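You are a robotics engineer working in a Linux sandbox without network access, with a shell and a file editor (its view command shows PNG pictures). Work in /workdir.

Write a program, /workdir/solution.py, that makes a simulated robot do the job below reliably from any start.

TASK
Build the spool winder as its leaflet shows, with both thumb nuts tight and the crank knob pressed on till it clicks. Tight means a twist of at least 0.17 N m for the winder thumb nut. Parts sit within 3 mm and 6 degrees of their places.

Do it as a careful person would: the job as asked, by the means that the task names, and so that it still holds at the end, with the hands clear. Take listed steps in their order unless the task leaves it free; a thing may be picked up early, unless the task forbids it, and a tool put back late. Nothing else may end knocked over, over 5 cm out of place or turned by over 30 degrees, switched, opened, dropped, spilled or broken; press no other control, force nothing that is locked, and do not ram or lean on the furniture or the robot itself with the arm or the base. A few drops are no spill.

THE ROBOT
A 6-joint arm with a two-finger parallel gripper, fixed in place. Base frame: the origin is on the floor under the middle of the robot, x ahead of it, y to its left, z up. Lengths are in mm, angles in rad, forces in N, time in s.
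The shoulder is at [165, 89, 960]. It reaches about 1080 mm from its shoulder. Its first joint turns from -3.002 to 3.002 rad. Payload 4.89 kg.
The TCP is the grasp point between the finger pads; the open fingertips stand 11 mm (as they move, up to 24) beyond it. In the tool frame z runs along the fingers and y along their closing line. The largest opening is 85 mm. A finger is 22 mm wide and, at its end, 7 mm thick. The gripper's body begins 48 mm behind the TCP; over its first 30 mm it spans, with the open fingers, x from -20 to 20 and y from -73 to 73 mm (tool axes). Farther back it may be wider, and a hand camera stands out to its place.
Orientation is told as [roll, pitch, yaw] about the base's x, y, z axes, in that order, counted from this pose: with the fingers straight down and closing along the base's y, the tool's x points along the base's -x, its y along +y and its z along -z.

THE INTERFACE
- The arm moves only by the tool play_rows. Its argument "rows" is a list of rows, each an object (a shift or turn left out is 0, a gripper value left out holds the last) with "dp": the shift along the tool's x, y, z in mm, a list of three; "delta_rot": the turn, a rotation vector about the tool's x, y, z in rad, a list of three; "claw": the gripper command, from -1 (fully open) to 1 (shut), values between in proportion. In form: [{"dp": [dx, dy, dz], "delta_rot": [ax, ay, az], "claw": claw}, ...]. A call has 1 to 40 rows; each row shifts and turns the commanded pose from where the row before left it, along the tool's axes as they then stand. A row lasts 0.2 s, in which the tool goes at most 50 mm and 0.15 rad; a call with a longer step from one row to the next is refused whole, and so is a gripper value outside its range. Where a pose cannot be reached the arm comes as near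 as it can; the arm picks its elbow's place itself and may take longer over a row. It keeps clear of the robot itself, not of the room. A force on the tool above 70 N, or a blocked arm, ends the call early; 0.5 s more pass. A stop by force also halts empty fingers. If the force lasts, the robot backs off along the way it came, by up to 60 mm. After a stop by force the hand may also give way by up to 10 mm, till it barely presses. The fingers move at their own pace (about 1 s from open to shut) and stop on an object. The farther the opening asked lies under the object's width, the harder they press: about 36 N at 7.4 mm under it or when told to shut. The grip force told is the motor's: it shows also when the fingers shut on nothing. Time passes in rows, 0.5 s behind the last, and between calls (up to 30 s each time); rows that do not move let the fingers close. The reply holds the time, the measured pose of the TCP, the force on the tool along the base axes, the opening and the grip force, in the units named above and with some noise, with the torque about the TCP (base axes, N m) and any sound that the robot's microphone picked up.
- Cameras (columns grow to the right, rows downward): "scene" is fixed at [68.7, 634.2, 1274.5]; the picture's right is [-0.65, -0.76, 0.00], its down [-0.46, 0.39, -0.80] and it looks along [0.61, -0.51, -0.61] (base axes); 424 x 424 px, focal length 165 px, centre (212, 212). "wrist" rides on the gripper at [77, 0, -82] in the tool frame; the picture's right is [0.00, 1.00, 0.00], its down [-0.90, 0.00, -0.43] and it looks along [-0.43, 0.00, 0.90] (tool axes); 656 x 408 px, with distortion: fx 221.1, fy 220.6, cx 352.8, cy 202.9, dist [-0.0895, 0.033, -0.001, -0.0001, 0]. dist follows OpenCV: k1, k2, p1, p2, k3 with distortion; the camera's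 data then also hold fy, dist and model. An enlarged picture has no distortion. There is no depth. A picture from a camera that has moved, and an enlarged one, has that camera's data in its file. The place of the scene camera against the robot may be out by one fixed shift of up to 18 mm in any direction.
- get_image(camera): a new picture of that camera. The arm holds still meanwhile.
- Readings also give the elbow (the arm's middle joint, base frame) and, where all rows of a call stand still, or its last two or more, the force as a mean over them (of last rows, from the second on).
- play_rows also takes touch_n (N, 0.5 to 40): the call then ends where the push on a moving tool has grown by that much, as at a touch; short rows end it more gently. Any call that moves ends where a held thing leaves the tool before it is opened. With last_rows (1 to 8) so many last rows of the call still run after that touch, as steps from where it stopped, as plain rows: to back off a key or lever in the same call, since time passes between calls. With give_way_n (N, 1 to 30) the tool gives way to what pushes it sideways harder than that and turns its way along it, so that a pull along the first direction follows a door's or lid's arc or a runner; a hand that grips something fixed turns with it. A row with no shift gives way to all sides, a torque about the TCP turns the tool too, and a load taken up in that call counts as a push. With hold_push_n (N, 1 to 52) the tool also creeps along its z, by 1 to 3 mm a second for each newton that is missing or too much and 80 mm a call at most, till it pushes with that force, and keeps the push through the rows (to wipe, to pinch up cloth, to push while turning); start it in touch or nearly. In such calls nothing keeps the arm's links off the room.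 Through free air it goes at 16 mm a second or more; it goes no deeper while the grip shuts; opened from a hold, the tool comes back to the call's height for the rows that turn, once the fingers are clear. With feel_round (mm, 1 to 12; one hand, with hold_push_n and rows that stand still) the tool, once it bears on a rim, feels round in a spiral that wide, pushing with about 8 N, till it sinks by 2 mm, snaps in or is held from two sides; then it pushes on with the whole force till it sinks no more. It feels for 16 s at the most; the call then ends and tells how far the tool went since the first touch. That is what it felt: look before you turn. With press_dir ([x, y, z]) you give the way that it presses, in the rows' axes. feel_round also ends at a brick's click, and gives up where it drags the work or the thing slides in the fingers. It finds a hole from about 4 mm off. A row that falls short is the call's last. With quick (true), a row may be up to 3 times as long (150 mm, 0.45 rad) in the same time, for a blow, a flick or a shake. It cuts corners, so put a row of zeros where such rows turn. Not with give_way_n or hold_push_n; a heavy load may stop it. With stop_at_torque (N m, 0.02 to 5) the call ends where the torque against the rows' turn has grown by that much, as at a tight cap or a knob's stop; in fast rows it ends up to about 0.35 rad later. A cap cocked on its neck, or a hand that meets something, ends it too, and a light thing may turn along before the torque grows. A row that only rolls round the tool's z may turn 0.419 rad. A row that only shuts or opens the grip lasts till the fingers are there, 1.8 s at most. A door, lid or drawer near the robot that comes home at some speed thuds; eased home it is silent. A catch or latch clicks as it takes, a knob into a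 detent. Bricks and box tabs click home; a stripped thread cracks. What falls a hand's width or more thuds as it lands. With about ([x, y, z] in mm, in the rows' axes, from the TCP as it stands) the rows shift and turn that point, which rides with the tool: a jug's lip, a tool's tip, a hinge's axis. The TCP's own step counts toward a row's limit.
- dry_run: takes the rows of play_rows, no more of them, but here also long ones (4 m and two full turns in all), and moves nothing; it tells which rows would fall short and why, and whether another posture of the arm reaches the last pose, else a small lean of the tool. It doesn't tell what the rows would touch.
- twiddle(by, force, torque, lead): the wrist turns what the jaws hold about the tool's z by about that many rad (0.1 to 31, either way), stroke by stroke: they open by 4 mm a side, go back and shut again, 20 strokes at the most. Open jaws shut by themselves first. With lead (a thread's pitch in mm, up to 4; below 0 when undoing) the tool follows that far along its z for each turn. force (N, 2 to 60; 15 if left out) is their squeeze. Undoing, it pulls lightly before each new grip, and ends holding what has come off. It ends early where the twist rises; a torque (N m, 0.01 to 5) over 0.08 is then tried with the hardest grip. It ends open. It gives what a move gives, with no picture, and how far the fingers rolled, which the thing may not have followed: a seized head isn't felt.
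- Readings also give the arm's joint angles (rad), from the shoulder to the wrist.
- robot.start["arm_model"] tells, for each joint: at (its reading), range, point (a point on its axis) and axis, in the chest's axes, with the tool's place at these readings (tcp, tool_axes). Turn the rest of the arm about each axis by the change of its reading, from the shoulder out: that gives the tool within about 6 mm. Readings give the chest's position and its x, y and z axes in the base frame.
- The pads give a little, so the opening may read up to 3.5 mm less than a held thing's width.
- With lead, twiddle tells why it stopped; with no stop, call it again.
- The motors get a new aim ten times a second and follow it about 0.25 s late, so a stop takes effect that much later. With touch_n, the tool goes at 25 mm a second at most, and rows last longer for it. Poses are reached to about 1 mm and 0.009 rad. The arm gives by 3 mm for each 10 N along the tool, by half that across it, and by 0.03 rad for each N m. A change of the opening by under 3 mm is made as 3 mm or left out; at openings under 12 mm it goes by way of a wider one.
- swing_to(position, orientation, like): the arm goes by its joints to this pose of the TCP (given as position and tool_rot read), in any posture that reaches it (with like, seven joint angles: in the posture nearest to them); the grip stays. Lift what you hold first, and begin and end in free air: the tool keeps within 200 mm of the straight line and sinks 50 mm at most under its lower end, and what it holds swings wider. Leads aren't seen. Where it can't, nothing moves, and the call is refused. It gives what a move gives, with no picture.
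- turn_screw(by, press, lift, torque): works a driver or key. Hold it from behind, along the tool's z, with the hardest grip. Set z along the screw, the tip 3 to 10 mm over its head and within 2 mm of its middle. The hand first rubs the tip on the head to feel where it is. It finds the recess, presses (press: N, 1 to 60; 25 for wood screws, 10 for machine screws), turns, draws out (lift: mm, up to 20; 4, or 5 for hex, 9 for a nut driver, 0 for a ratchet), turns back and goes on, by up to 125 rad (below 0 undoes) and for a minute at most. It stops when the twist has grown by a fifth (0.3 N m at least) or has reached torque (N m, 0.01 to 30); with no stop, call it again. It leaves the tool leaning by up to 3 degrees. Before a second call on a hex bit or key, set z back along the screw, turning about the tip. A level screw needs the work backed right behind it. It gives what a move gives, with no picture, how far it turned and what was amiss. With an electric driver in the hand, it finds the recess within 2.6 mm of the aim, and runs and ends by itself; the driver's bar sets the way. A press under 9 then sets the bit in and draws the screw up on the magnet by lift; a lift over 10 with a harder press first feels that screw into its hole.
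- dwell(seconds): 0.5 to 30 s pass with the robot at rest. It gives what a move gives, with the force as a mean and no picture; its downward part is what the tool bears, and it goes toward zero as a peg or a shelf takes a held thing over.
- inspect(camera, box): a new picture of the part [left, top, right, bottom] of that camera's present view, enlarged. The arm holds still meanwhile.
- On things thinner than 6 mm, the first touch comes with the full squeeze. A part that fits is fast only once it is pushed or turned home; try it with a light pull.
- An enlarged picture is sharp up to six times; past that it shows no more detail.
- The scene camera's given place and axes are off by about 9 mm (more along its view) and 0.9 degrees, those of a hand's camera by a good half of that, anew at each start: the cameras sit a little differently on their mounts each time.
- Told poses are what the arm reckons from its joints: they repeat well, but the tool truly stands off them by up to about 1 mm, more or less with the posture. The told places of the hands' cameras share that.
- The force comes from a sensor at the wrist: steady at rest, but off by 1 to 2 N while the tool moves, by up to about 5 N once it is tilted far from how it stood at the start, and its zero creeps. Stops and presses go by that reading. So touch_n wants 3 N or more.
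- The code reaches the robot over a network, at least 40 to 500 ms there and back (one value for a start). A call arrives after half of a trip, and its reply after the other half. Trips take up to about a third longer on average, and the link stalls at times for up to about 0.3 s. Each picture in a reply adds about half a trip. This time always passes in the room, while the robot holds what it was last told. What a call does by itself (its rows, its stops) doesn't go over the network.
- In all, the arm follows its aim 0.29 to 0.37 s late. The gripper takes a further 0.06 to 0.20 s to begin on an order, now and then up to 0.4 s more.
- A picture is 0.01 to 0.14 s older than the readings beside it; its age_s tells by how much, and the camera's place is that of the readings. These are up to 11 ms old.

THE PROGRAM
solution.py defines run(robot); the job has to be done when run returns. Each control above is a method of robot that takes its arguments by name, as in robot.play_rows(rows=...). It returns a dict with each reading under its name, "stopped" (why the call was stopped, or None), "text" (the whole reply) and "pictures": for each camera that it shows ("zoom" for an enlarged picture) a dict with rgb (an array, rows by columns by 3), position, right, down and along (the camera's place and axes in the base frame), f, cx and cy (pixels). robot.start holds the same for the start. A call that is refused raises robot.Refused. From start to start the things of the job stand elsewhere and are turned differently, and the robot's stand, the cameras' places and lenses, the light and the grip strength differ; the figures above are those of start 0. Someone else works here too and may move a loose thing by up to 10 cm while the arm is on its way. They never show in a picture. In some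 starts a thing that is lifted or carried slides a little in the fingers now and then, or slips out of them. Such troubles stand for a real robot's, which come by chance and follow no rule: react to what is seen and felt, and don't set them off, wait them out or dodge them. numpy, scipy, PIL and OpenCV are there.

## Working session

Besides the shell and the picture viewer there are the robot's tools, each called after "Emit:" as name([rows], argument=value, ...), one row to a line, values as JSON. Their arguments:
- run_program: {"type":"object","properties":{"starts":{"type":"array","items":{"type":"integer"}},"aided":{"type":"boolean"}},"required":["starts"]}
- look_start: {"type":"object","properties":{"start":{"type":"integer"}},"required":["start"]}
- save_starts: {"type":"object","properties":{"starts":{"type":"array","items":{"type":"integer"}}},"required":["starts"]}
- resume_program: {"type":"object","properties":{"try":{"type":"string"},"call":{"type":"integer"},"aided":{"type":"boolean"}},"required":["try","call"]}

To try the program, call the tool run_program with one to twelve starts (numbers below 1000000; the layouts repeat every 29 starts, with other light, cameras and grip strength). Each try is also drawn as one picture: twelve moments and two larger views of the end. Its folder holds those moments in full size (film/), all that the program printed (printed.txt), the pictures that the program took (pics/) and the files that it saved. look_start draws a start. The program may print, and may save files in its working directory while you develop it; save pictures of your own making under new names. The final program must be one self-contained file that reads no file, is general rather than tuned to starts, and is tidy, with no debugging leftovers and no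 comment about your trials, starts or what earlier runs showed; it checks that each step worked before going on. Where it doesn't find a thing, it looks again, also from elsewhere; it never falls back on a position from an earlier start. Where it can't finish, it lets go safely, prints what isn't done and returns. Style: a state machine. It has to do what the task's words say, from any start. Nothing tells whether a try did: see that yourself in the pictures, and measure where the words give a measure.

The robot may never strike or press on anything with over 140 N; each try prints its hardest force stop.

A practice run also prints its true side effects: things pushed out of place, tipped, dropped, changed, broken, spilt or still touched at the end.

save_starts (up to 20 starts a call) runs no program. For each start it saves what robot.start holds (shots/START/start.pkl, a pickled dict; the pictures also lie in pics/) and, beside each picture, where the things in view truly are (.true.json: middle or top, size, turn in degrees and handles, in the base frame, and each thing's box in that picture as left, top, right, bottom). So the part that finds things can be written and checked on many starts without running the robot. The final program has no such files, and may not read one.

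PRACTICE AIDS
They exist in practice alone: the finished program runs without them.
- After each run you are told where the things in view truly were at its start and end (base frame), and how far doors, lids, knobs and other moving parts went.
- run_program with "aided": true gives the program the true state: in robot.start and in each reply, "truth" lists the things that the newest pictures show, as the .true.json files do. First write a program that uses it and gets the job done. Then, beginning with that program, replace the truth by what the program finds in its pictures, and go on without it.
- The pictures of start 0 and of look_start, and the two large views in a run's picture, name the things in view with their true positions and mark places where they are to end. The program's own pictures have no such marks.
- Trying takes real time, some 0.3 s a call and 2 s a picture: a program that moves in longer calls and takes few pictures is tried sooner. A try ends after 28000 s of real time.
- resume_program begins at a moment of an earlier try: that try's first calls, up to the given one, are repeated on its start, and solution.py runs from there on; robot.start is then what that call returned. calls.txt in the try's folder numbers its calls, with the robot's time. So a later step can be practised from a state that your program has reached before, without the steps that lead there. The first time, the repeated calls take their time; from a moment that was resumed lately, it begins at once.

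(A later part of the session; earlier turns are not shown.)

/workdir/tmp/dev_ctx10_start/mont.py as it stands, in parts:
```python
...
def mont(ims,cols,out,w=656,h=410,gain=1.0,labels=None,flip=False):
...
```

Emit:
run_program(starts=[87,88,89,91,92,93,94,95,96,97], aided=false)

```text
start 87: the program ran to its end; ended at 1653 s after 757 calls; force stops 0; side effects: none; picture: runs/056_start87/film.png
truly, at the start (base frame, mm): steel axle middle [806.0, 100.0, 776.0], turned -45.0 degrees; steel axle middle [836.0, 71.0, 776.0], turned -45.0 degrees; steel axle middle [865.0, 41.0, 776.0], turned -45.0 degrees; steel axle middle [895.0, 11.0, 776.0], turned -45.0 degrees; gear spacer middle [730.0, 66.0, 755.0], turned 128.0 degrees; gear spacer middle [675.0, -187.0, 755.0], turned -155.0 degrees; bridge pillar middle [795.0, -40.0, 766.0], turned 31.0 degrees; bridge pillar middle [989.0, 60.0, 757.0], turned -105.0 degrees; crank gear middle [396.0, 454.0, 779.0], turned -45.0 degrees; double gear middle [281.0, 394.0, 765.0], turned 85.0 degrees; idler gear middle [438.0, 300.0, 759.0], turned 57.0 degrees; spindle gear middle [323.0, 211.0, 773.0], turned -117.0 degrees; gear bridge middle [497.0, 84.0, 764.0], turned -45.0 degrees; winder crank middle [633.0, -98.0, 763.0], turned 34.0 degrees; spool hub middle [742.0, -147.0, 780.0], turned -45.0 degrees; guide post middle [925.0, -18.0, 810.0], turned -45.0 degrees
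truly, at the end (base frame, mm): steel axle middle [572.0, 186.0, 780.0], turned -44.0 degrees; steel axle middle [613.0, 146.0, 780.0], turned -45.0 degrees; gear spacer middle [613.0, 145.0, 771.0], turned 158.0 degrees; bridge pillar middle [682.0, 77.0, 782.0], turned -120.0 degrees; crank gear middle [532.0, 227.0, 795.0], turned -43.0 degrees; double gear middle [572.0, 186.0, 781.0], turned 41.0 degrees; idler gear middle [613.0, 146.0, 787.0], turned 15.0 degrees; spindle gear middle [643.0, 115.0, 801.0], turned -135.0 degrees; gear bridge middle [586.0, 173.0, 804.0], turned -45.0 degrees; winder crank middle [544.0, 216.0, 824.0], turned -43.0 degrees; spool hub middle [643.0, 115.0, 841.0], turned -46.0 degrees; guide post middle [622.0, 218.0, 812.0], turned -15.0 degrees; guide roller middle [622.0, 218.0, 860.0], turned -11.0 degrees; winder thumb nut middle [489.0, 269.0, 816.0], turned -150.0 degrees; winder thumb nut middle [682.0, 77.0, 816.0], turned -22.0 degrees; crank knob middle [559.0, 202.0, 836.0], turned 130.0 degrees
A thumb nut bears a twist of 0.27 N m.
A thumb nut bears a twist of 0.30 N m.
The spool winder is built.

start 88: the program ran to its end; ended at 1853 s after 783 calls; force stops 0; side effects: none; picture: runs/056_start88/film.png
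truly, at the start (base frame, mm): steel axle middle [841.0, 136.0, 776.0], turned -45.0 degrees; steel axle middle [871.0, 106.0, 776.0], turned -45.0 degrees; steel axle middle [901.0, 76.0, 776.0], turned -45.0 degrees; steel axle middle [931.0, 47.0, 776.0], turned -45.0 degrees; gear spacer middle [998.0, 180.0, 746.0], turned 37.0 degrees; bridge pillar middle [820.0, 276.0, 757.0], turned -166.0 degrees; bridge pillar middle [625.0, -72.0, 766.0], turned 62.0 degrees; crank gear middle [408.0, 499.0, 779.0], turned -55.0 degrees; double gear middle [263.0, 457.0, 756.0], turned -52.0 degrees; idler gear middle [546.0, 430.0, 759.0], turned -24.0 degrees; spindle gear middle [317.0, 305.0, 773.0], turned 132.0 degrees; gear bridge middle [532.0, 119.0, 764.0], turned -45.0 degrees; winder crank middle [830.0, 69.0, 763.0], turned 18.0 degrees; spool hub middle [824.0, -95.0, 780.0], turned 6.0 degrees; guide post middle [960.0, 17.0, 810.0], turned -45.0 degrees; guide roller middle [714.0, -160.0, 757.0], turned 60.0 degrees
truly, at the end (base frame, mm): steel axle middle [608.0, 221.0, 780.0], turned -30.0 degrees; steel axle middle [648.0, 180.0, 780.0], turned -45.0 degrees; gear spacer middle [648.0, 180.0, 771.0], turned -162.0 degrees; crank gear middle [568.0, 262.0, 795.0], turned -43.0 degrees; double gear middle [608.0, 221.0, 781.0], turned -79.0 degrees; idler gear middle [648.0, 180.0, 787.0], turned -94.0 degrees; spindle gear middle [679.0, 150.0, 801.0], turned 111.0 degrees; gear bridge middle [621.0, 207.0, 804.0], turned -45.0 degrees; winder crank middle [579.0, 250.0, 824.0], turned -44.0 degrees; spool hub middle [679.0, 150.0, 841.0], turned 21.0 degrees; guide post middle [658.0, 253.0, 812.0], turned -15.0 degrees; guide roller middle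 [658.0, 253.0, 860.0], turned 106.0 degrees; winder thumb nut middle [525.0, 304.0, 816.0], turned -6.0 degrees; winder thumb nut middle [717.0, 111.0, 816.0], turned -174.0 degrees; crank knob middle [594.0, 236.0, 836.0], turned 101.0 degrees; winder base middle [631.0, 216.0, 786.0], turned -45.0 degrees
Setback in PICK: the spacer is no longer where it was measured
Looking for a missing spacer.
A thumb nut bears a twist of 0.30 N m.
A thumb nut bears a twist of 0.28 N m.
The spool winder is built.

start 89: the program ran to its end; ended at 1546 s after 753 calls; force stops 0; side effects: none; picture: runs/056_start89/film.png
truly, at the start (base frame, mm): steel axle middle [871.0, 35.0, 776.0], turned -45.0 degrees; steel axle middle [901.0, 6.0, 776.0], turned -45.0 degrees; steel axle middle [931.0, -24.0, 776.0], turned -45.0 degrees; gear spacer middle [780.0, -18.0, 755.0], turned -128.0 degrees; gear spacer middle [888.0, -31.0, 755.0], turned -58.0 degrees; bridge pillar middle [1002.0, 108.0, 757.0], turned 93.0 degrees; bridge pillar middle [911.0, 142.0, 757.0], turned 133.0 degrees; crank gear middle [406.0, 468.0, 779.0], turned 71.0 degrees; double gear middle [308.0, 380.0, 765.0], turned 114.0 degrees; idler gear middle [551.0, 339.0, 759.0], turned -137.0 degrees; spindle gear middle [322.0, 221.0, 773.0], turned -160.0 degrees; gear bridge middle [532.0, 49.0, 764.0], turned -45.0 degrees; winder crank middle [656.0, -132.0, 763.0], turned -45.0 degrees; spool hub middle [757.0, -124.0, 780.0], turned -141.0 degrees; guide post middle [960.0, -54.0, 810.0], turned -45.0 degrees; guide roller middle [699.0, -185.0, 757.0], turned 137.0 degrees
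truly, at the end (base frame, mm): steel axle middle [608.0, 151.0, 780.0], turned -51.0 degrees; steel axle middle [648.0, 110.0, 780.0], turned -23.0 degrees; gear spacer middle [648.0, 110.0, 771.0], turned -129.0 degrees; bridge pillar middle [716.0, 42.0, 782.0], turned 78.0 degrees; crank gear middle [567.0, 191.0, 795.0], turned 46.0 degrees; double gear middle [608.0, 151.0, 781.0], turned 63.0 degrees; idler gear middle [648.0, 110.0, 787.0], turned -157.0 degrees; spindle gear middle [678.0, 80.0, 801.0], turned 172.0 degrees; gear bridge middle [621.0, 137.0, 804.0], turned -45.0 degrees; winder crank middle [579.0, 180.0, 824.0], turned -44.0 degrees; spool hub middle [677.0, 79.0, 841.0], turned 172.0 degrees; guide post middle [657.0, 183.0, 812.0], turned -30.0 degrees; guide roller middle [657.0, 183.0, 860.0], turned 167.0 degrees; winder thumb nut middle [525.0, 234.0, 816.0], turned 76.0 degrees; winder thumb nut middle [717.0, 41.0, 816.0], turned -96.0 degrees; crank knob middle [594.0, 166.0, 836.0], turned -166.0 degrees
A thumb nut bears a twist of 0.32 N m.
A thumb nut bears a twist of 0.28 N m.
The spool winder is built.

start 91: the program ran to its end; ended at 1790 s after 806 calls; force stops 0; side effects: none; picture: runs/056_start91/film.png
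truly, at the start (base frame, mm): steel axle middle [549.0, 691.0, 776.0], turned 0.0 degrees; steel axle middle [591.0, 691.0, 776.0], turned 0.0 degrees; steel axle middle [633.0, 691.0, 776.0], turned 0.0 degrees; gear spacer middle [391.0, 684.0, 755.0], turned 49.0 degrees; gear spacer middle [514.0, 389.0, 755.0], turned -155.0 degrees; bridge pillar middle [695.0, 743.0, 749.0], turned -1.0 degrees; bridge pillar middle [723.0, 556.0, 766.0], turned 69.0 degrees; crank gear middle [-6.0, 632.0, 779.0], turned 18.0 degrees; double gear middle [44.0, 502.0, 765.0], turned 0.0 degrees; idler gear middle [96.0, 685.0, 759.0], turned -145.0 degrees; spindle gear middle [-42.0, 466.0, 773.0], turned 90.0 degrees; gear bridge middle [342.0, 461.0, 764.0], turned 0.0 degrees; winder crank middle [602.0, 478.0, 763.0], turned -79.0 degrees; spool hub middle [608.0, 567.0, 780.0], turned 2.0 degrees; guide post middle [717.0, 691.0, 810.0], turned 0.0 degrees; guide roller middle [720.0, 377.0, 753.0], turned 145.0 degrees
truly, at the end (base frame, mm): steel axle middle [324.0, 586.0, 780.0], turned 11.0 degrees; steel axle middle [381.0, 586.0, 780.0], turned 2.0 degrees; gear spacer middle [381.0, 586.0, 771.0], turned 19.0 degrees; bridge pillar middle [478.0, 585.0, 782.0], turned 84.0 degrees; crank gear middle [266.0, 586.0, 795.0], turned 0.0 degrees; double gear middle [324.0, 585.0, 781.0], turned -4.0 degrees; idler gear middle [381.0, 586.0, 787.0], turned 165.0 degrees; spindle gear middle [424.0, 586.0, 801.0], turned 16.0 degrees; gear bridge middle [343.0, 585.0, 804.0], turned 0.0 degrees; winder crank middle [283.0, 586.0, 824.0], turned 0.0 degrees; spool hub middle [423.0, 587.0, 841.0], turned 16.0 degrees; guide post middle [336.0, 643.0, 812.0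], turned -19.0 degrees; guide roller middle [336.0, 643.0, 860.0], turned 112.0 degrees; winder thumb nut middle [206.0, 585.0, 816.0], turned -73.0 degrees; winder thumb nut middle [478.0, 586.0, 816.0], turned -16.0 degrees; crank knob middle [303.0, 586.0, 836.0], turned 78.0 degrees
Setback in FIT: the arm stopped on its way: stopped in row 7: the held thing left the tool; the commanded pose is now the measured one
Looking for a missing crank gear.
A thumb nut bears a twist of 0.29 N m.
A thumb nut bears a twist of 0.28 N m.
The spool winder is built.

start 92: the program ran to its end; ended at 1664 s after 760 calls; force stops 0; side effects: none; picture: runs/056_start92/film.png
truly, at the start (base frame, mm): steel axle middle [912.0, 136.0, 776.0], turned -45.0 degrees; gear spacer middle [956.0, 182.0, 746.0], turned 2.0 degrees; gear spacer middle [740.0, -109.0, 755.0], turned -179.0 degrees; bridge pillar middle [1009.0, 113.0, 749.0], turned -42.0 degrees; bridge pillar middle [1103.0, 134.0, 757.0], turned 124.0 degrees; crank gear middle [473.0, 514.0, 779.0], turned 18.0 degrees; double gear middle [351.0, 416.0, 765.0], turned -134.0 degrees; idler gear middle [462.0, 332.0, 759.0], turned -103.0 degrees; spindle gear middle [535.0, 365.0, 773.0], turned 40.0 degrees; gear bridge middle [603.0, 119.0, 764.0], turned -45.0 degrees; winder crank middle [797.0, -27.0, 763.0], turned 56.0 degrees; spool hub middle [849.0, -112.0, 780.0], turned -45.0 degrees; guide post middle [1031.0, 17.0, 810.0], turned -45.0 degrees; guide roller middle [619.0, -14.0, 753.0], turned -90.0 degrees; winder thumb nut middle [868.0, 242.0, 749.0], turned 9.0 degrees; crank knob middle [969.0, -23.0, 759.0], turned 173.0 degrees
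truly, at the end (base frame, mm): steel axle middle [678.0, 221.0, 780.0], turned -34.0 degrees; steel axle middle [719.0, 180.0, 780.0], turned -29.0 degrees; bridge pillar middle [788.0, 112.0, 782.0], turned -177.0 degrees; crank gear middle [637.0, 262.0, 795.0], turned -45.0 degrees; double gear middle [678.0, 221.0, 781.0], turned -164.0 degrees; idler gear middle [719.0, 180.0, 787.0], turned -152.0 degrees; spindle gear middle [749.0, 151.0, 801.0], turned 11.0 degrees; gear bridge middle [691.0, 208.0, 804.0], turned -45.0 degrees; winder crank middle [649.0, 250.0, 824.0], turned -45.0 degrees; spool hub middle [749.0, 151.0, 841.0], turned 11.0 degrees; guide post middle [728.0, 253.0, 812.0], turned -30.0 degrees; guide roller middle [728.0, 253.0, 860.0], turned -126.0 degrees; winder thumb nut middle [595.0, 303.0, 816.0], turned -23.0 degrees; winder thumb nut middle [788.0, 112.0, 816.0], turned -122.0 degrees; crank knob middle [664.0, 235.0, 836.0], turned 80.0 degrees; winder base middle [701.0, 216.0, 786.0], turned -45.0 degrees
A thumb nut bears a twist of 0.27 N m.
A thumb nut bears a twist of 0.27 N m.
The spool winder is built.

start 93: the program ran to its end; ended at 2184 s after 910 calls; force stops 0; side effects: none; picture: runs/056_start93/film.png
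truly, at the start (base frame, mm): steel axle middle [877.0, 30.0, 776.0], turned -45.0 degrees; gear spacer middle [824.0, 175.0, 746.0], turned 100.0 degrees; gear spacer middle [824.0, -289.0, 755.0], turned 140.0 degrees; crank gear middle [407.0, 464.0, 774.0], turned 44.0 degrees; double gear middle [401.0, 279.0, 765.0], turned -57.0 degrees; idler gear middle [429.0, 161.0, 759.0], turned 157.0 degrees; spindle gear middle [507.0, 390.0, 773.0], turned 166.0 degrees; gear bridge middle [568.0, 13.0, 764.0], turned -45.0 degrees; winder crank middle [733.0, -163.0, 763.0], turned 138.0 degrees; spool hub middle [946.0, 140.0, 771.0], turned -24.0 degrees; guide post middle [996.0, -89.0, 810.0], turned -45.0 degrees; guide roller middle [792.0, -187.0, 757.0], turned -131.0 degrees; winder thumb nut middle [920.0, -185.0, 756.0], turned -135.0 degrees; crank knob middle [843.0, -193.0, 759.0], turned 62.0 degrees; winder kit board middle [636.0, 79.0, 751.0], turned -45.0 degrees
truly, at the end (base frame, mm): steel axle middle [643.0, 115.0, 780.0], turned -31.0 degrees; steel axle middle [683.0, 75.0, 780.0], turned -33.0 degrees; gear spacer middle [683.0, 75.0, 771.0], turned 70.0 degrees; bridge pillar middle [752.0, 6.0, 782.0], turned 138.0 degrees; crank gear middle [602.0, 156.0, 795.0], turned 48.0 degrees; double gear middle [643.0, 115.0, 781.0], turned -69.0 degrees; idler gear middle [683.0, 75.0, 787.0], turned 128.0 degrees; spindle gear middle [714.0, 44.0, 801.0], turned 112.0 degrees; gear bridge middle [657.0, 102.0, 804.0], turned -45.0 degrees; winder crank middle [614.0, 144.0, 824.0], turned -43.0 degrees; spool hub middle [714.0, 44.0, 841.0], turned 22.0 degrees; guide post middle [693.0, 147.0, 812.0], turned -30.0 degrees; guide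 roller middle [692.0, 147.0, 860.0], turned -101.0 degrees; winder thumb nut middle [560.0, 198.0, 816.0], turned 54.0 degrees; winder thumb nut middle [752.0, 6.0, 816.0], turned -171.0 degrees; crank knob middle [629.0, 130.0, 836.0], turned -169.0 degrees
Setback in FIT: the arm stopped on its way: stopped in row 11: the held thing left the tool; the commanded pose is now the measured one
Looking for a missing axle.
A thumb nut bears a twist of 0.26 N m.
A thumb nut bears a twist of 0.25 N m.
The spool winder is built.

start 94: the program ran to its end; ended at 2019 s after 793 calls; force stops 0; side effects: none; picture: runs/056_start94/film.png
truly, at the start (base frame, mm): steel axle middle [599.0, 691.0, 776.0], turned 0.0 degrees; steel axle middle [641.0, 691.0, 776.0], turned 0.0 degrees; steel axle middle [683.0, 691.0, 776.0], turned 0.0 degrees; steel axle middle [725.0, 691.0, 776.0], turned 0.0 degrees; gear spacer middle [518.0, 503.0, 755.0], turned -9.0 degrees; gear spacer middle [654.0, 735.0, 746.0], turned 123.0 degrees; bridge pillar middle [506.0, 409.0, 766.0], turned 35.0 degrees; bridge pillar middle [695.0, 656.0, 766.0], turned 49.0 degrees; crank gear middle [130.0, 621.0, 779.0], turned -90.0 degrees; double gear middle [4.0, 537.0, 765.0], turned 73.0 degrees; idler gear middle [155.0, 455.0, 759.0], turned 126.0 degrees; spindle gear middle [77.0, 434.0, 773.0], turned 101.0 degrees; gear bridge middle [392.0, 461.0, 764.0], turned 0.0 degrees; winder crank middle [538.0, 751.0, 754.0], turned -21.0 degrees; spool hub middle [649.0, 389.0, 780.0], turned -176.0 degrees; winder thumb nut middle [591.0, 520.0, 756.0], turned -160.0 degrees
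truly, at the end (base frame, mm): steel axle middle [374.0, 586.0, 780.0], turned 2.0 degrees; steel axle middle [431.0, 586.0, 780.0], turned -15.0 degrees; gear spacer middle [431.0, 586.0, 771.0], turned -38.0 degrees; bridge pillar middle [529.0, 586.0, 782.0], turned 20.0 degrees; crank gear middle [316.0, 587.0, 795.0], turned -89.0 degrees; double gear middle [374.0, 586.0, 781.0], turned 44.0 degrees; idler gear middle [430.0, 586.0, 787.0], turned 79.0 degrees; spindle gear middle [474.0, 586.0, 801.0], turned 77.0 degrees; gear bridge middle [393.0, 586.0, 804.0], turned 0.0 degrees; winder crank middle [333.0, 587.0, 824.0], turned 1.0 degrees; spool hub middle [474.0, 586.0, 841.0], turned 166.0 degrees; guide post middle [386.0, 644.0, 812.0], turned 31.0 degrees; guide roller middle [386.0, 644.0, 860.0], turned 36.0 degrees; winder thumb nut middle [256.0, 586.0, 816.0], turned -160.0 degrees; winder thumb nut middle [528.0, 586.0, 816.0], turned -102.0 degrees; crank knob middle [353.0, 588.0, 836.0], turned -49.0 degrees
A thumb nut bears a twist of 0.28 N m.
A thumb nut bears a twist of 0.27 N m.
Setback in FIT: the arm stopped on its way: stopped in row 6: the held thing left the tool; the commanded pose is now the measured one
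Looking for a missing crank.
Setback in FIT: the arm stopped on its way: stopped in row 8: the held thing left the tool; the commanded pose is now the measured one
Looking for a missing spool hub.
The spool winder is built.

start 95: the program ran to its end; ended at 1994 s after 908 calls; force stops 0; side effects: none; picture: runs/056_start95/film.png
truly, at the start (base frame, mm): steel axle middle [599.0, 641.0, 776.0], turned 0.0 degrees; steel axle middle [641.0, 641.0, 776.0], turned 0.0 degrees; steel axle middle [683.0, 641.0, 776.0], turned 0.0 degrees; steel axle middle [725.0, 641.0, 776.0], turned 0.0 degrees; gear spacer middle [360.0, 632.0, 755.0], turned 79.0 degrees; gear spacer middle [748.0, 724.0, 746.0], turned -15.0 degrees; bridge pillar middle [474.0, 316.0, 749.0], turned 179.0 degrees; bridge pillar middle [772.0, 369.0, 766.0], turned -80.0 degrees; crank gear middle [64.0, 630.0, 779.0], turned 102.0 degrees; double gear middle [12.0, 493.0, 765.0], turned 117.0 degrees; idler gear middle [173.0, 493.0, 759.0], turned -10.0 degrees; spindle gear middle [146.0, 395.0, 773.0], turned -156.0 degrees; gear bridge middle [392.0, 411.0, 764.0], turned 0.0 degrees; winder crank middle [625.0, 449.0, 763.0], turned -41.0 degrees; spool hub middle [675.0, 360.0, 780.0], turned -154.0 degrees; guide post middle [767.0, 641.0, 810.0], turned 0.0 degrees
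truly, at the end (base frame, mm): steel axle middle [375.0, 535.0, 780.0], turned 19.0 degrees; steel axle middle [432.0, 535.0, 780.0], turned 12.0 degrees; gear spacer middle [433.0, 535.0, 771.0], turned 49.0 degrees; bridge pillar middle [258.0, 536.0, 782.0], turned 54.0 degrees; bridge pillar middle [530.0, 535.0, 782.0], turned -51.0 degrees; crank gear middle [318.0, 536.0, 795.0], turned 91.0 degrees; double gear middle [375.0, 535.0, 781.0], turned 97.0 degrees; idler gear middle [433.0, 536.0, 787.0], turned -58.0 degrees; spindle gear middle [475.0, 534.0, 801.0], turned 155.0 degrees; gear bridge middle [394.0, 535.0, 804.0], turned 0.0 degrees; winder crank middle [334.0, 536.0, 824.0], turned 1.0 degrees; spool hub middle [476.0, 534.0, 841.0], turned 155.0 degrees; guide post middle [388.0, 593.0, 812.0], turned 15.0 degrees; guide roller middle [388.0, 593.0, 860.0], turned 4.0 degrees; winder thumb nut middle [258.0, 536.0, 816.0], turned 66.0 degrees; winder thumb nut middle [530.0, 535.0, 816.0], turned 83.0 degrees
Setback in PICK: the idler gear is no longer where it was measured
Looking for a missing idler gear.
A thumb nut bears a twist of 0.26 N m.
A thumb nut bears a twist of 0.25 N m.
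The spool winder is built.

start 96: the program ran to its end; ended at 1784 s after 725 calls; force stops 0; side effects: none; picture: runs/056_start96/film.png
truly, at the start (base frame, mm): steel axle middle [841.0, 136.0, 776.0], turned -45.0 degrees; steel axle middle [871.0, 106.0, 776.0], turned -45.0 degrees; steel axle middle [901.0, 76.0, 776.0], turned -45.0 degrees; gear spacer middle [634.0, -52.0, 755.0], turned 169.0 degrees; crank gear middle [375.0, 523.0, 779.0], turned 60.0 degrees; double gear middle [262.0, 447.0, 756.0], turned -180.0 degrees; idler gear middle [561.0, 422.0, 759.0], turned 133.0 degrees; spindle gear middle [491.0, 352.0, 773.0], turned -60.0 degrees; gear bridge middle [532.0, 119.0, 764.0], turned -45.0 degrees; winder crank middle [741.0, 258.0, 763.0], turned 17.0 degrees; spool hub middle [784.0, -94.0, 780.0], turned 160.0 degrees; guide post middle [960.0, 17.0, 810.0], turned -45.0 degrees; winder thumb nut middle [711.0, -151.0, 756.0], turned 97.0 degrees
truly, at the end (base frame, mm): steel axle middle [608.0, 221.0, 780.0], turned -31.0 degrees; steel axle middle [648.0, 181.0, 780.0], turned -46.0 degrees; gear spacer middle [648.0, 181.0, 771.0], turned 14.0 degrees; bridge pillar middle [718.0, 112.0, 782.0], turned -111.0 degrees; crank gear middle [567.0, 261.0, 795.0], turned 43.0 degrees; double gear middle [608.0, 221.0, 781.0], turned 160.0 degrees; idler gear middle [648.0, 181.0, 787.0], turned 64.0 degrees; spindle gear middle [678.0, 151.0, 801.0], turned -103.0 degrees; gear bridge middle [621.0, 207.0, 804.0], turned -45.0 degrees; winder crank middle [578.0, 249.0, 824.0], turned -47.0 degrees; spool hub middle [679.0, 152.0, 841.0], turned -103.0 degrees; guide post middle [658.0, 253.0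, 812.0], turned -15.0 degrees; guide roller middle [657.0, 253.0, 860.0], turned 53.0 degrees; winder thumb nut middle [525.0, 304.0, 816.0], turned 163.0 degrees; winder thumb nut middle [717.0, 112.0, 816.0], turned 90.0 degrees; crank knob middle [592.0, 234.0, 836.0], turned 178.0 degrees
A thumb nut bears a twist of 0.34 N m.
A thumb nut bears a twist of 0.30 N m.
The spool winder is built.

start 97: the program ran to its end; ended at 1690 s after 792 calls; force stops 0; side effects: none; picture: runs/056_start97/film.png
truly, at the start (base frame, mm): steel axle middle [649.0, 641.0, 776.0], turned 0.0 degrees; steel axle middle [691.0, 641.0, 776.0], turned 0.0 degrees; steel axle middle [733.0, 641.0, 776.0], turned 0.0 degrees; steel axle middle [775.0, 641.0, 776.0], turned 0.0 degrees; gear spacer middle [400.0, 367.0, 755.0], turned -91.0 degrees; gear spacer middle [727.0, 724.0, 746.0], turned -108.0 degrees; bridge pillar middle [795.0, 513.0, 766.0], turned -6.0 degrees; bridge pillar middle [580.0, 757.0, 757.0], turned 32.0 degrees; crank gear middle [32.0, 618.0, 777.0], turned -6.0 degrees; double gear middle [81.0, 458.0, 765.0], turned 141.0 degrees; spindle gear middle [199.0, 419.0, 773.0], turned -67.0 degrees; gear bridge middle [442.0, 411.0, 764.0], turned 0.0 degrees; winder crank middle [636.0, 412.0, 763.0], turned -40.0 degrees; spool hub middle [804.0, 425.0, 780.0], turned 76.0 degrees; guide post middle [817.0, 641.0, 810.0], turned 0.0 degrees; guide roller middle [739.0, 327.0, 753.0], turned 115.0 degrees
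truly, at the end (base frame, mm): steel axle middle [424.0, 536.0, 780.0], turned 14.0 degrees; steel axle middle [481.0, 535.0, 780.0], turned 1.0 degrees; gear spacer middle [481.0, 536.0, 771.0], turned -122.0 degrees; bridge pillar middle [578.0, 536.0, 782.0], turned -6.0 degrees; crank gear middle [367.0, 536.0, 795.0], turned -92.0 degrees; double gear middle [424.0, 536.0, 781.0], turned 113.0 degrees; idler gear middle [481.0, 535.0, 787.0], turned -122.0 degrees; spindle gear middle [524.0, 536.0, 801.0], turned -106.0 degrees; gear bridge middle [443.0, 535.0, 804.0], turned 0.0 degrees; winder crank middle [383.0, 535.0, 824.0], turned -2.0 degrees; spool hub middle [525.0, 536.0, 841.0], turned 74.0 degrees; guide post middle [437.0, 593.0, 812.0], turned 15.0 degrees; guide roller middle [436.0, 593.0, 860.0], turned 65.0 degrees; winder thumb nut middle [578.0, 536.0, 816.0], turned 141.0 degrees; winder thumb nut middle [306.0, 535.0, 816.0], turned 43.0 degrees; crank knob middle [404.0, 535.0, 836.0], turned 111.0 degrees
A thumb nut bears a twist of 0.28 N m.
Setback in PICK: the thumb nut is no longer where it was measured
Looking for a missing thumb nut.
A thumb nut bears a twist of 0.27 N m.
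The spool winder is built.
```

```bash
cd /workdir && cmp solution.py tmp/final_056.py && echo same && python3 dev/ends.py 056 && ls -la tmp/m.png && cat dev/ends.py
```

```text
same
-rw-r--r-- 1 agent agent 2444829 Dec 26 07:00 tmp/m.png
# usage: ends.py RUN -> tmp/m.png: per start the scene's end (cropped), the last hub picture and the last knob picture
import sys,re; sys.path.insert(0,'/workdir/dev')
from mont import *
from PIL import Image
ims=[];lab=[]
for r in sorted(glob.glob('/workdir/runs/%s_*'%sys.argv[1]),key=lambda s:int(s.split('start')[-1])):
    k=r.split('start')[-1]
    fs=sorted(glob.glob(r+'/pics/*zoom.png'),key=lambda f:int(re.findall(r'/(\d+)_',f)[-1]))
    sc=[]
    for f in fs[-70:]:
        im=np.array(Image.open(f).convert('RGB')).astype(int)
        red=((im[...,0]>1.9*im[...,1])&(im[...,0]>70)&(im[...,2]>0.8*im[...,1])).mean(); teal=((im[...,1]>1.8*im[...,0])&(im[...,2]>0.8*im[...,1])&(im[...,1]>60)).mean()
        h,w=im.shape[:2]; white=((im.min(2)>105)&(np.ptp(im,axis=2)<28))[h//4:-h//4,w//3:-w//3].mean()
        sc.append(min(red*40,teal*12,1)*(white>0.85))
    ims+=[np.array(Image.open(r+'/film.png').convert('RGB').crop((780,600,1140,840))),np.array(Image.open(fs[-70:][int(np.argmax(sc))]).convert('RGB'))]; lab+=[k,k]
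mont(ims,4,'/workdir/tmp/m.png',w=360,h=232,labels=lab)
```

View /workdir/tmp/m.png

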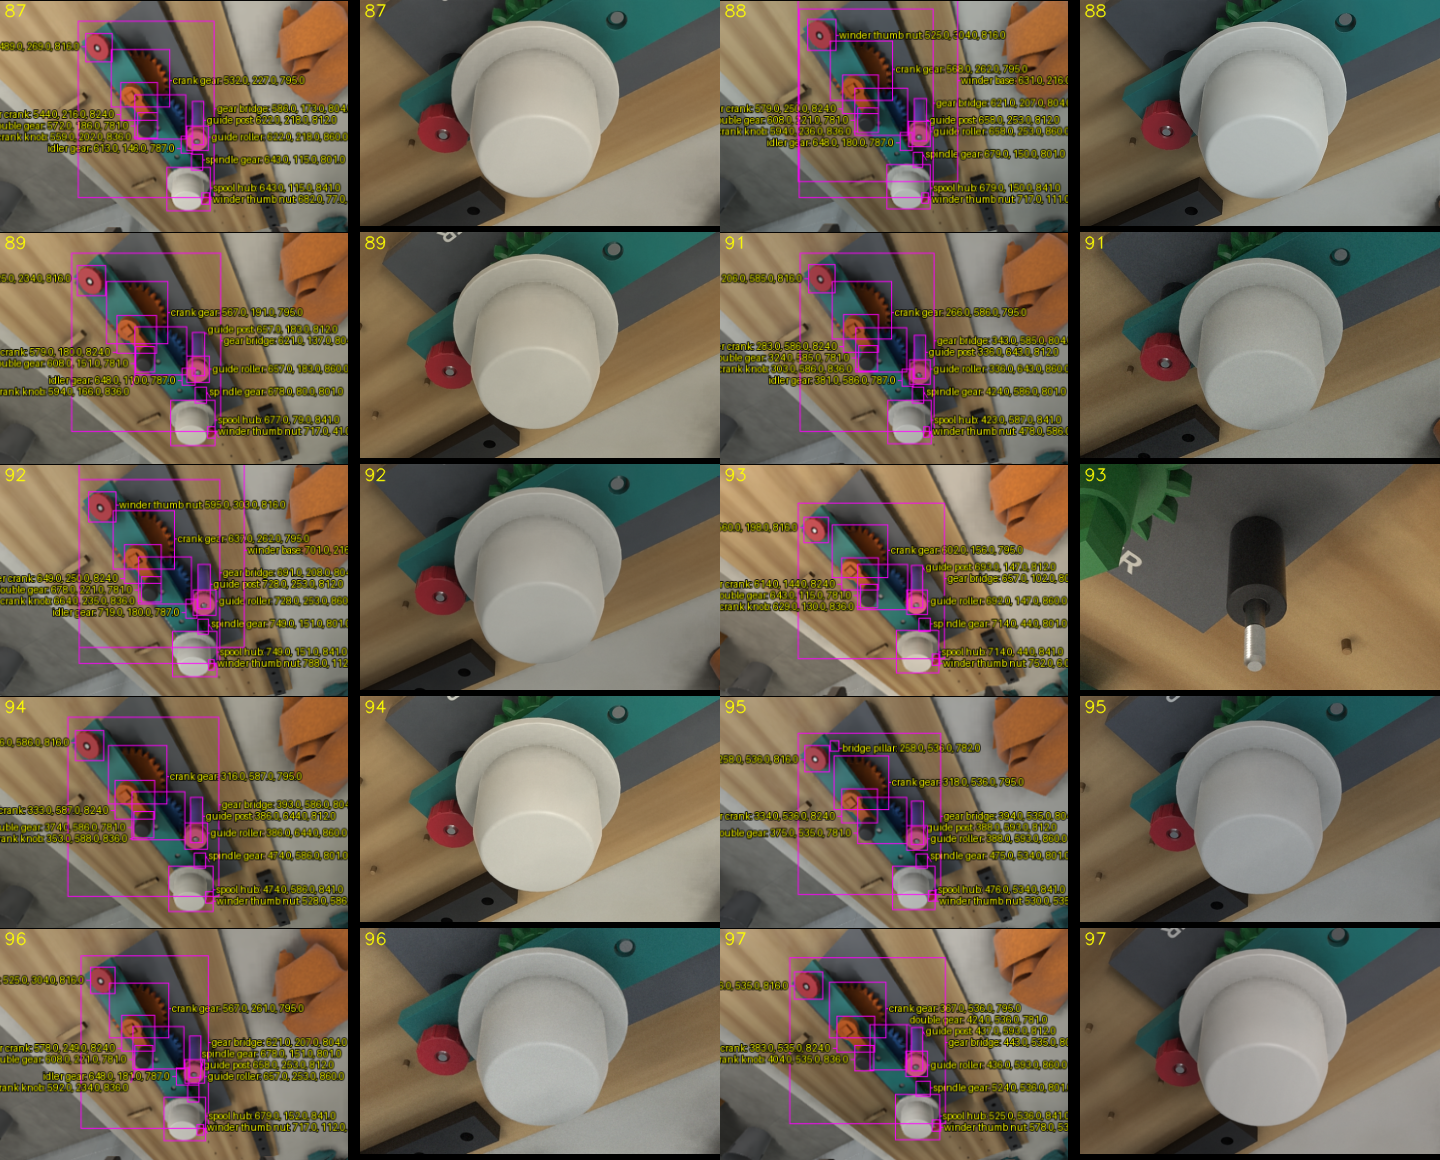

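```bash
cd /workdir && for d in runs/056_*; do echo "== $d"; grep -i -E "slip|lost|again|moved|not |built|twist|click|fell|drop" $d/printed.txt | head -20; done
```

```text
== runs/056_start87
A thumb nut bears a twist of 0.27 N m.
A thumb nut bears a twist of 0.30 N m.
The spool winder is built.
== runs/056_start88
A thumb nut bears a twist of 0.30 N m.
A thumb nut bears a twist of 0.28 N m.
The spool winder is built.
== runs/056_start89
A thumb nut bears a twist of 0.32 N m.
A thumb nut bears a twist of 0.28 N m.
The spool winder is built.
== runs/056_start91
A thumb nut bears a twist of 0.29 N m.
A thumb nut bears a twist of 0.28 N m.
The spool winder is built.
== runs/056_start92
A thumb nut bears a twist of 0.27 N m.
A thumb nut bears a twist of 0.27 N m.
The spool winder is built.
== runs/056_start93
A thumb nut bears a twist of 0.26 N m.
A thumb nut bears a twist of 0.25 N m.
The spool winder is built.
== runs/056_start94
A thumb nut bears a twist of 0.28 N m.
A thumb nut bears a twist of 0.27 N m.
The spool winder is built.
== runs/056_start95
A thumb nut bears a twist of 0.26 N m.
A thumb nut bears a twist of 0.25 N m.
The spool winder is built.
== runs/056_start96
A thumb nut bears a twist of 0.34 N m.
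A thumb nut bears a twist of 0.30 N m.
The spool winder is built.
== runs/056_start97
A thumb nut bears a twist of 0.28 N m.
A thumb nut bears a twist of 0.27 N m.
The spool winder is built.
```

```bash
cd /workdir && cat runs/056_start93/printed.txt | head -40; echo; cat runs/056_start95/printed.txt | head -40; ls runs/056_start93; ls runs/056_start93/pics | tail -30; echo; ls runs/056_start95/pics | tail -12; grep -n -i "click" runs/056_start95/calls.txt | tail; for d in runs/056_*; do echo $d $(grep -c -i "left the tool\|leaves the tool\|slipped\|lost" $d/calls.txt) $(grep -c -i "thud" $d/calls.txt) $(grep -c -i "click" $d/calls.txt); done; tail -5 runs/056_start95/calls.txt | cut -c1-300
```

```text
Setback in FIT: the arm stopped on its way: stopped in row 11: the held thing left the tool; the commanded pose is now the measured one
Looking for a missing axle.
A thumb nut bears a twist of 0.26 N m.
A thumb nut bears a twist of 0.25 N m.
The spool winder is built.

Setback in PICK: the idler gear is no longer where it was measured
Looking for a missing idler gear.
A thumb nut bears a twist of 0.26 N m.
A thumb nut bears a twist of 0.25 N m.
The spool winder is built.
calls.txt
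film
film.png
pics
printed.txt
solution.py
912_zoom.json
912_zoom.png
915_zoom.json
915_zoom.png
918_zoom.json
918_zoom.png
926_zoom.json
926_zoom.png
938_zoom.json
938_zoom.png
940_zoom.json
940_zoom.png
942_zoom.json
942_zoom.png
945_zoom.json
945_zoom.png
947_zoom.json
947_zoom.png
950_zoom.json
950_zoom.png
952_zoom.json
952_zoom.png
955_zoom.json
955_zoom.png
963_zoom.json
963_zoom.png
972_zoom.json
972_zoom.png
974_zoom.json
974_zoom.png

948_zoom.json
948_zoom.png
950_zoom.json
950_zoom.png
953_zoom.json
953_zoom.png
961_zoom.json
961_zoom.png
968_zoom.json
968_zoom.png
970_zoom.json
970_zoom.png
runs/056_start87 0 0 0
runs/056_start88 0 0 0
runs/056_start89 0 0 0
runs/056_start91 0 0 0
runs/056_start92 0 0 0
runs/056_start93 0 0 0
runs/056_start94 0 0 0
runs/056_start95 0 0 0
runs/056_start96 0 0 0
runs/056_start97 0 0 0
904 1987.3 s play_rows
905 1987.6 s inspect
906 1991.4 s play_rows
907 1991.7 s inspect
908 1993.5 s play_rows
```

```bash
cd /workdir && python3 - <<'E'
import sys,re,glob; sys.path.insert(0,'/workdir/dev')
from mont import *
from PIL import Image
ims=[];lab=[]
for k in (93,95):
    r='/workdir/runs/056_start%d'%k
    fs=sorted(glob.glob(r+'/pics/*.png'),key=lambda f:int(re.findall(r'/(\d+)_',f)[-1]))
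    for f in fs[-7:]:
        ims.append(np.array(Image.open(f).convert('RGB'))); lab.append('%d %s'%(k,f.split('/')[-1]))
    ims.append(np.array(Image.open(r+'/film.png').convert('RGB').crop((780,600,1140,840)))); lab.append('%d end'%k)
mont(ims,4,'/workdir/tmp/m2.png',w=400,h=260,labels=lab)
E
```

```text
(no output)
```

View /workdir/tmp/m2.png

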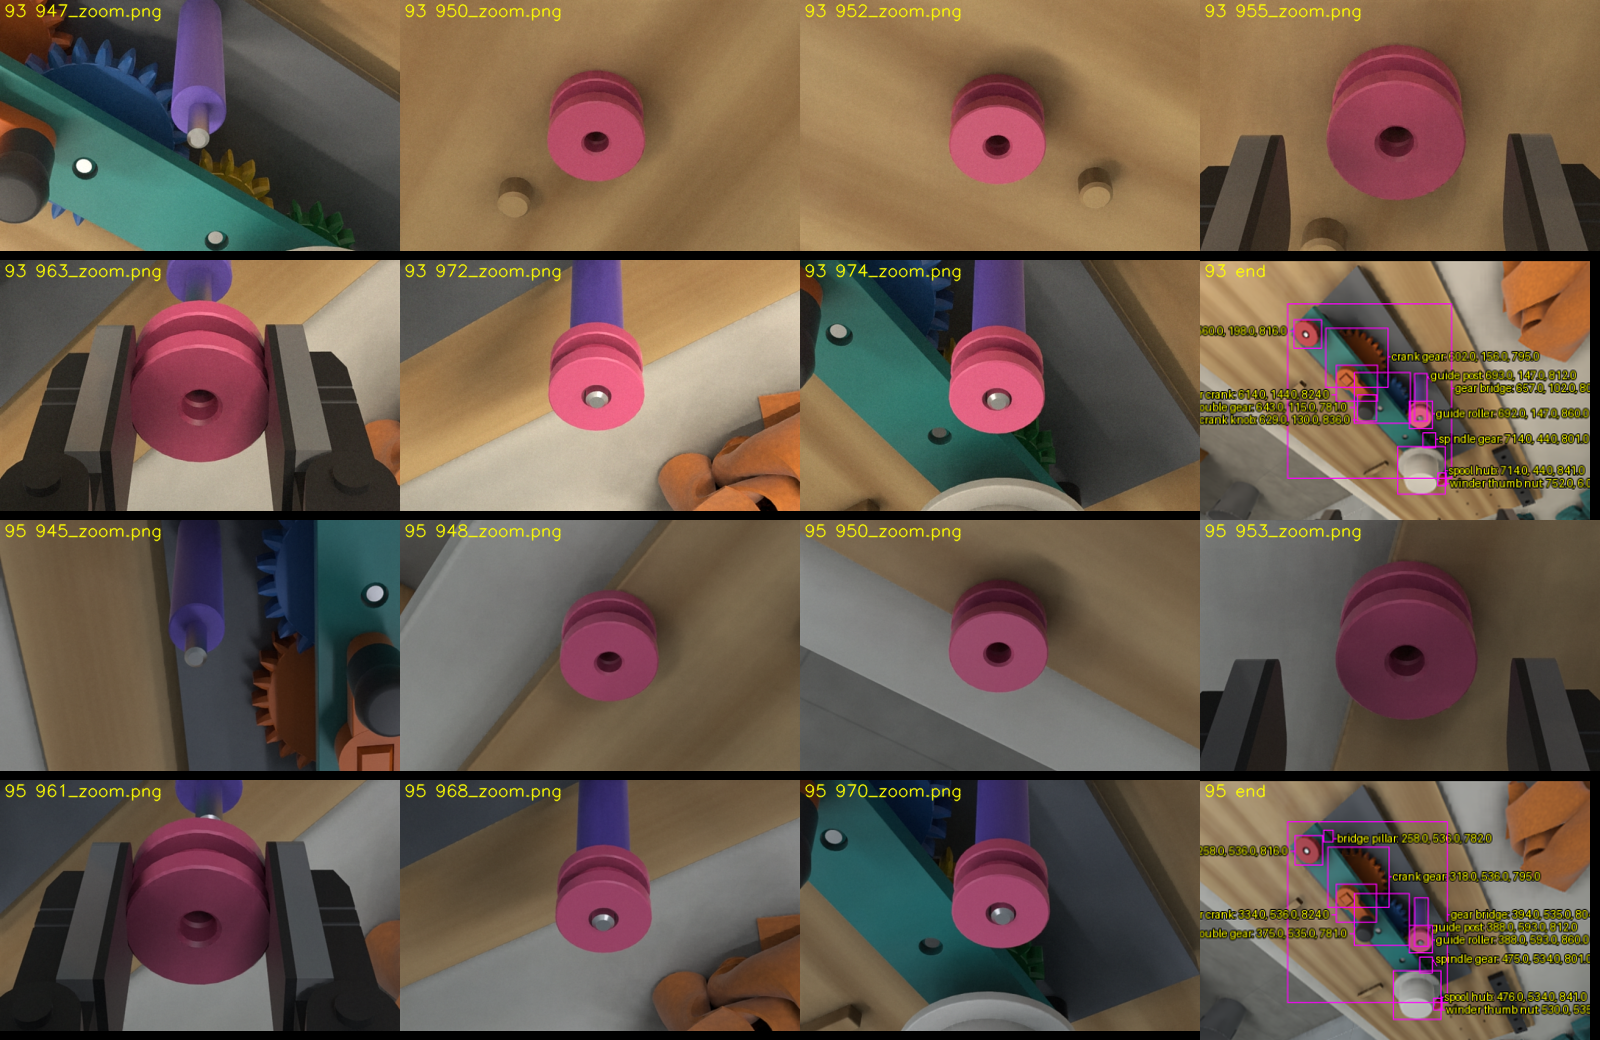

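```bash
cd /workdir && for d in runs/056_*; do echo "== $d"; grep -v -E "thumb nut bears|is built" $d/printed.txt | cut -c1-200; done; grep -n -i "click" solution.py
```

```text
== runs/056_start87
== runs/056_start88
Setback in PICK: the spacer is no longer where it was measured
Looking for a missing spacer.
== runs/056_start89
== runs/056_start91
Setback in FIT: the arm stopped on its way: stopped in row 7: the held thing left the tool; the commanded pose is now the measured one
Looking for a missing crank gear.
== runs/056_start92
== runs/056_start93
Setback in FIT: the arm stopped on its way: stopped in row 11: the held thing left the tool; the commanded pose is now the measured one
Looking for a missing axle.
== runs/056_start94
Setback in FIT: the arm stopped on its way: stopped in row 6: the held thing left the tool; the commanded pose is now the measured one
Looking for a missing crank.
Setback in FIT: the arm stopped on its way: stopped in row 8: the held thing left the tool; the commanded pose is now the measured one
Looking for a missing spool hub.
== runs/056_start95
Setback in PICK: the idler gear is no longer where it was measured
Looking for a missing idler gear.
== runs/056_start96
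== runs/056_start97
Setback in PICK: the thumb nut is no longer where it was measured
Looking for a missing thumb nut.
203:        self.clicks = 0
222:        self.clicks += any("snap" in sound or "click" in sound for sound in sounds)
2072:        if not self.arm.clicks:
2344:        self.searches = self.attempts = self.detours = self.arm.clicks = 0
2529:        if not self.arm.clicks:
2532:        if not self.arm.clicks:
2533:            raise Setback("the knob has not clicked")
```

```bash
cd /workdir && sed -n 2335,2350p solution.py; echo ...; sed -n 2515,2611p solution.py; python3 -m py_compile solution.py && echo compiles; cmp solution.py runs/056_start97/solution.py && echo "same as the one tried"
```

```text
        for part in self.world.parts:
            part.pose = part.pose.shifted(self.world.kit.p - kit.p)
        for _, picture in self.tiles:
            picture.camera = picture.told @ self.eye.mount_error
        self.level_known = True
        return State.NEXT_STEP

    def next_step(self):
        self.step = next((step for step in self.steps if step.part is None), None)
        self.searches = self.attempts = self.detours = self.arm.clicks = 0
        self.seat = self.fastening = None
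        self.kin.declined.clear()
        return State.SIGHT if self.step else State.LEAVE

    def sight(self):
        """Measures the peg, pegs or hole that the step's part goes on, and from them its seat."""
...
        hand, tool = self.hand, self.tool_over_seat(4.7, NUT.width)
        height = float(np.clip(self.part.pose.p[2] - self.seat.p[2], 0.0, 8.0))
        hand.fingers_to(tool.shifted(UP * height), NUT.width + 12.0)
        self.part.pose = self.seat
        hand.run_down(tool, height)
        twist = hand.tighten(tool)
        hand.withdraw()
        if twist < LEAST_TWIST:
            self.fastening = None
            raise Setback("the nut bears a twist of only %.2f N m" % twist)
        print("A thumb nut bears a twist of %.2f N m." % twist)
        return State.CHECK

    def press(self):
        if not self.arm.clicks:
            self.hand.press(self.tool_over_seat(KNOB.height, 0.0))
            self.hand.withdraw(25.0)
        if not self.arm.clicks:
            raise Setback("the knob has not clicked")
        return State.CHECK

    def on_peg(self, pose):
        return norm((pose.p - self.seat.p)[:2]) < 2.5 and pose.tilt < 0.2

    def seated(self, pose):
        return self.on_peg(pose) and abs(pose.p[2] - self.seat.p[2]) < 1.9 and pose.tilt < 0.085

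    def check(self):
        """Looks whether the part sits in its place, as sighted or as felt. The knob's place turns with the crank."""
        part, knob = self.part, self.part.kind is KNOB
        fit = self.gauge.on_seat(part, self.seat, 14.0 if knob else 3.0)
        if fit.quality < 0.25:
            self.fastening = None
            raise Setback("the %s is not seen on its seat" % part.kind.name)
        part.pose = fit.pose
        self.seat = min(self.seat, self.sighted, key=lambda seat: norm(seat.p - fit.pose.p))
        if knob:
            crank = self.step.supports[0].part
            crank.pose = Pose(crank.pose.p, turn(UP * bearing(fit.pose.p - crank.pose.p)))
            self.seat = Pose(vec(*crank.pose.apply(CRANK.peg)[:2], self.seat.p[2]), self.seat.R)
            if self.on_peg(fit.pose) and abs(self.crank_offset) > 0.05 and self.attempts < PATIENCE - 6:
                return State.ALIGN
        if not self.seated(fit.pose):
            raise Setback("the %s stands %.1f mm and %.0f degrees off its seat"
                          % (part.kind.name, norm(fit.pose.p - self.seat.p), np.degrees(fit.pose.tilt)))
        part.placed, self.step.part = True, part
        return State.NEXT_STEP

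    @property
    def crank_offset(self):
        """The turn that would make the crank point along the bridge, as the leaflet shows it."""
        return wrap(bearing(self.world.kit.R[:, 0]) - bearing(self.step.supports[0].part.pose.R[:, 0]))

    def align(self):
        """Winds the crank back along the bridge, by its knob or, before that is on, by its pin."""
        angle, crank = self.crank_offset, self.step.supports[0].part
        self.hand.wind(self.tool_over_seat(8.0, KNOB.width), angle + 0.02 * np.sign(angle), crank.pose.p)
        self.seat, crank.pose = self.seat.turned(UP * angle, crank.pose.p), crank.pose.spun(angle)
        self.hand.withdraw(30.0)
        if not self.fastening:
            return State.SIGHT
        self.part.pose = self.seat
        return State.CHECK

    def recover(self):
        """Frees the hand after a setback and picks the state from which to try again."""
        arm, hand = self.arm, self.hand
        arm.aim = arm.pose
        if hand.holding:
            hand.put_back()
            return State.LOCATE if self.on_peg(self.part.pose) else State.SIGHT
        if hand.part is not None:
            last = arm.pose @ hand.held
            hand.let_go()
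            self.lost_at = last.p
            if self.on_peg(last):
                self.part.pose = self.seat
            return State.LOCATE if norm((last.p - self.part.pose.p)[:2]) < 60.0 else self.miss(self.part)
        if not self.world.parts:
            return State.FIND_KIT
        if not self.level_known:
            return State.SURVEY
        return self.fastening or (State.LOCATE if self.seat else State.SIGHT)

    def leave(self):
        """Lets go of what the hand may still hold, on whatever is under it, and takes the hand clear."""
        arm = self.arm
        arm.aim = arm.pose
        if self.hand.holding:
            arm.move(arm.aim.shifted(UP * -250.0), step=4.0, touch_n=4.0)
            self.hand.let_go()
        arm.move(arm.aim.shifted(UP * 60.0), step=20.0)
        return State.DONE


def run(robot):
    Builder(robot).run()
compiles
same as the one tried
```

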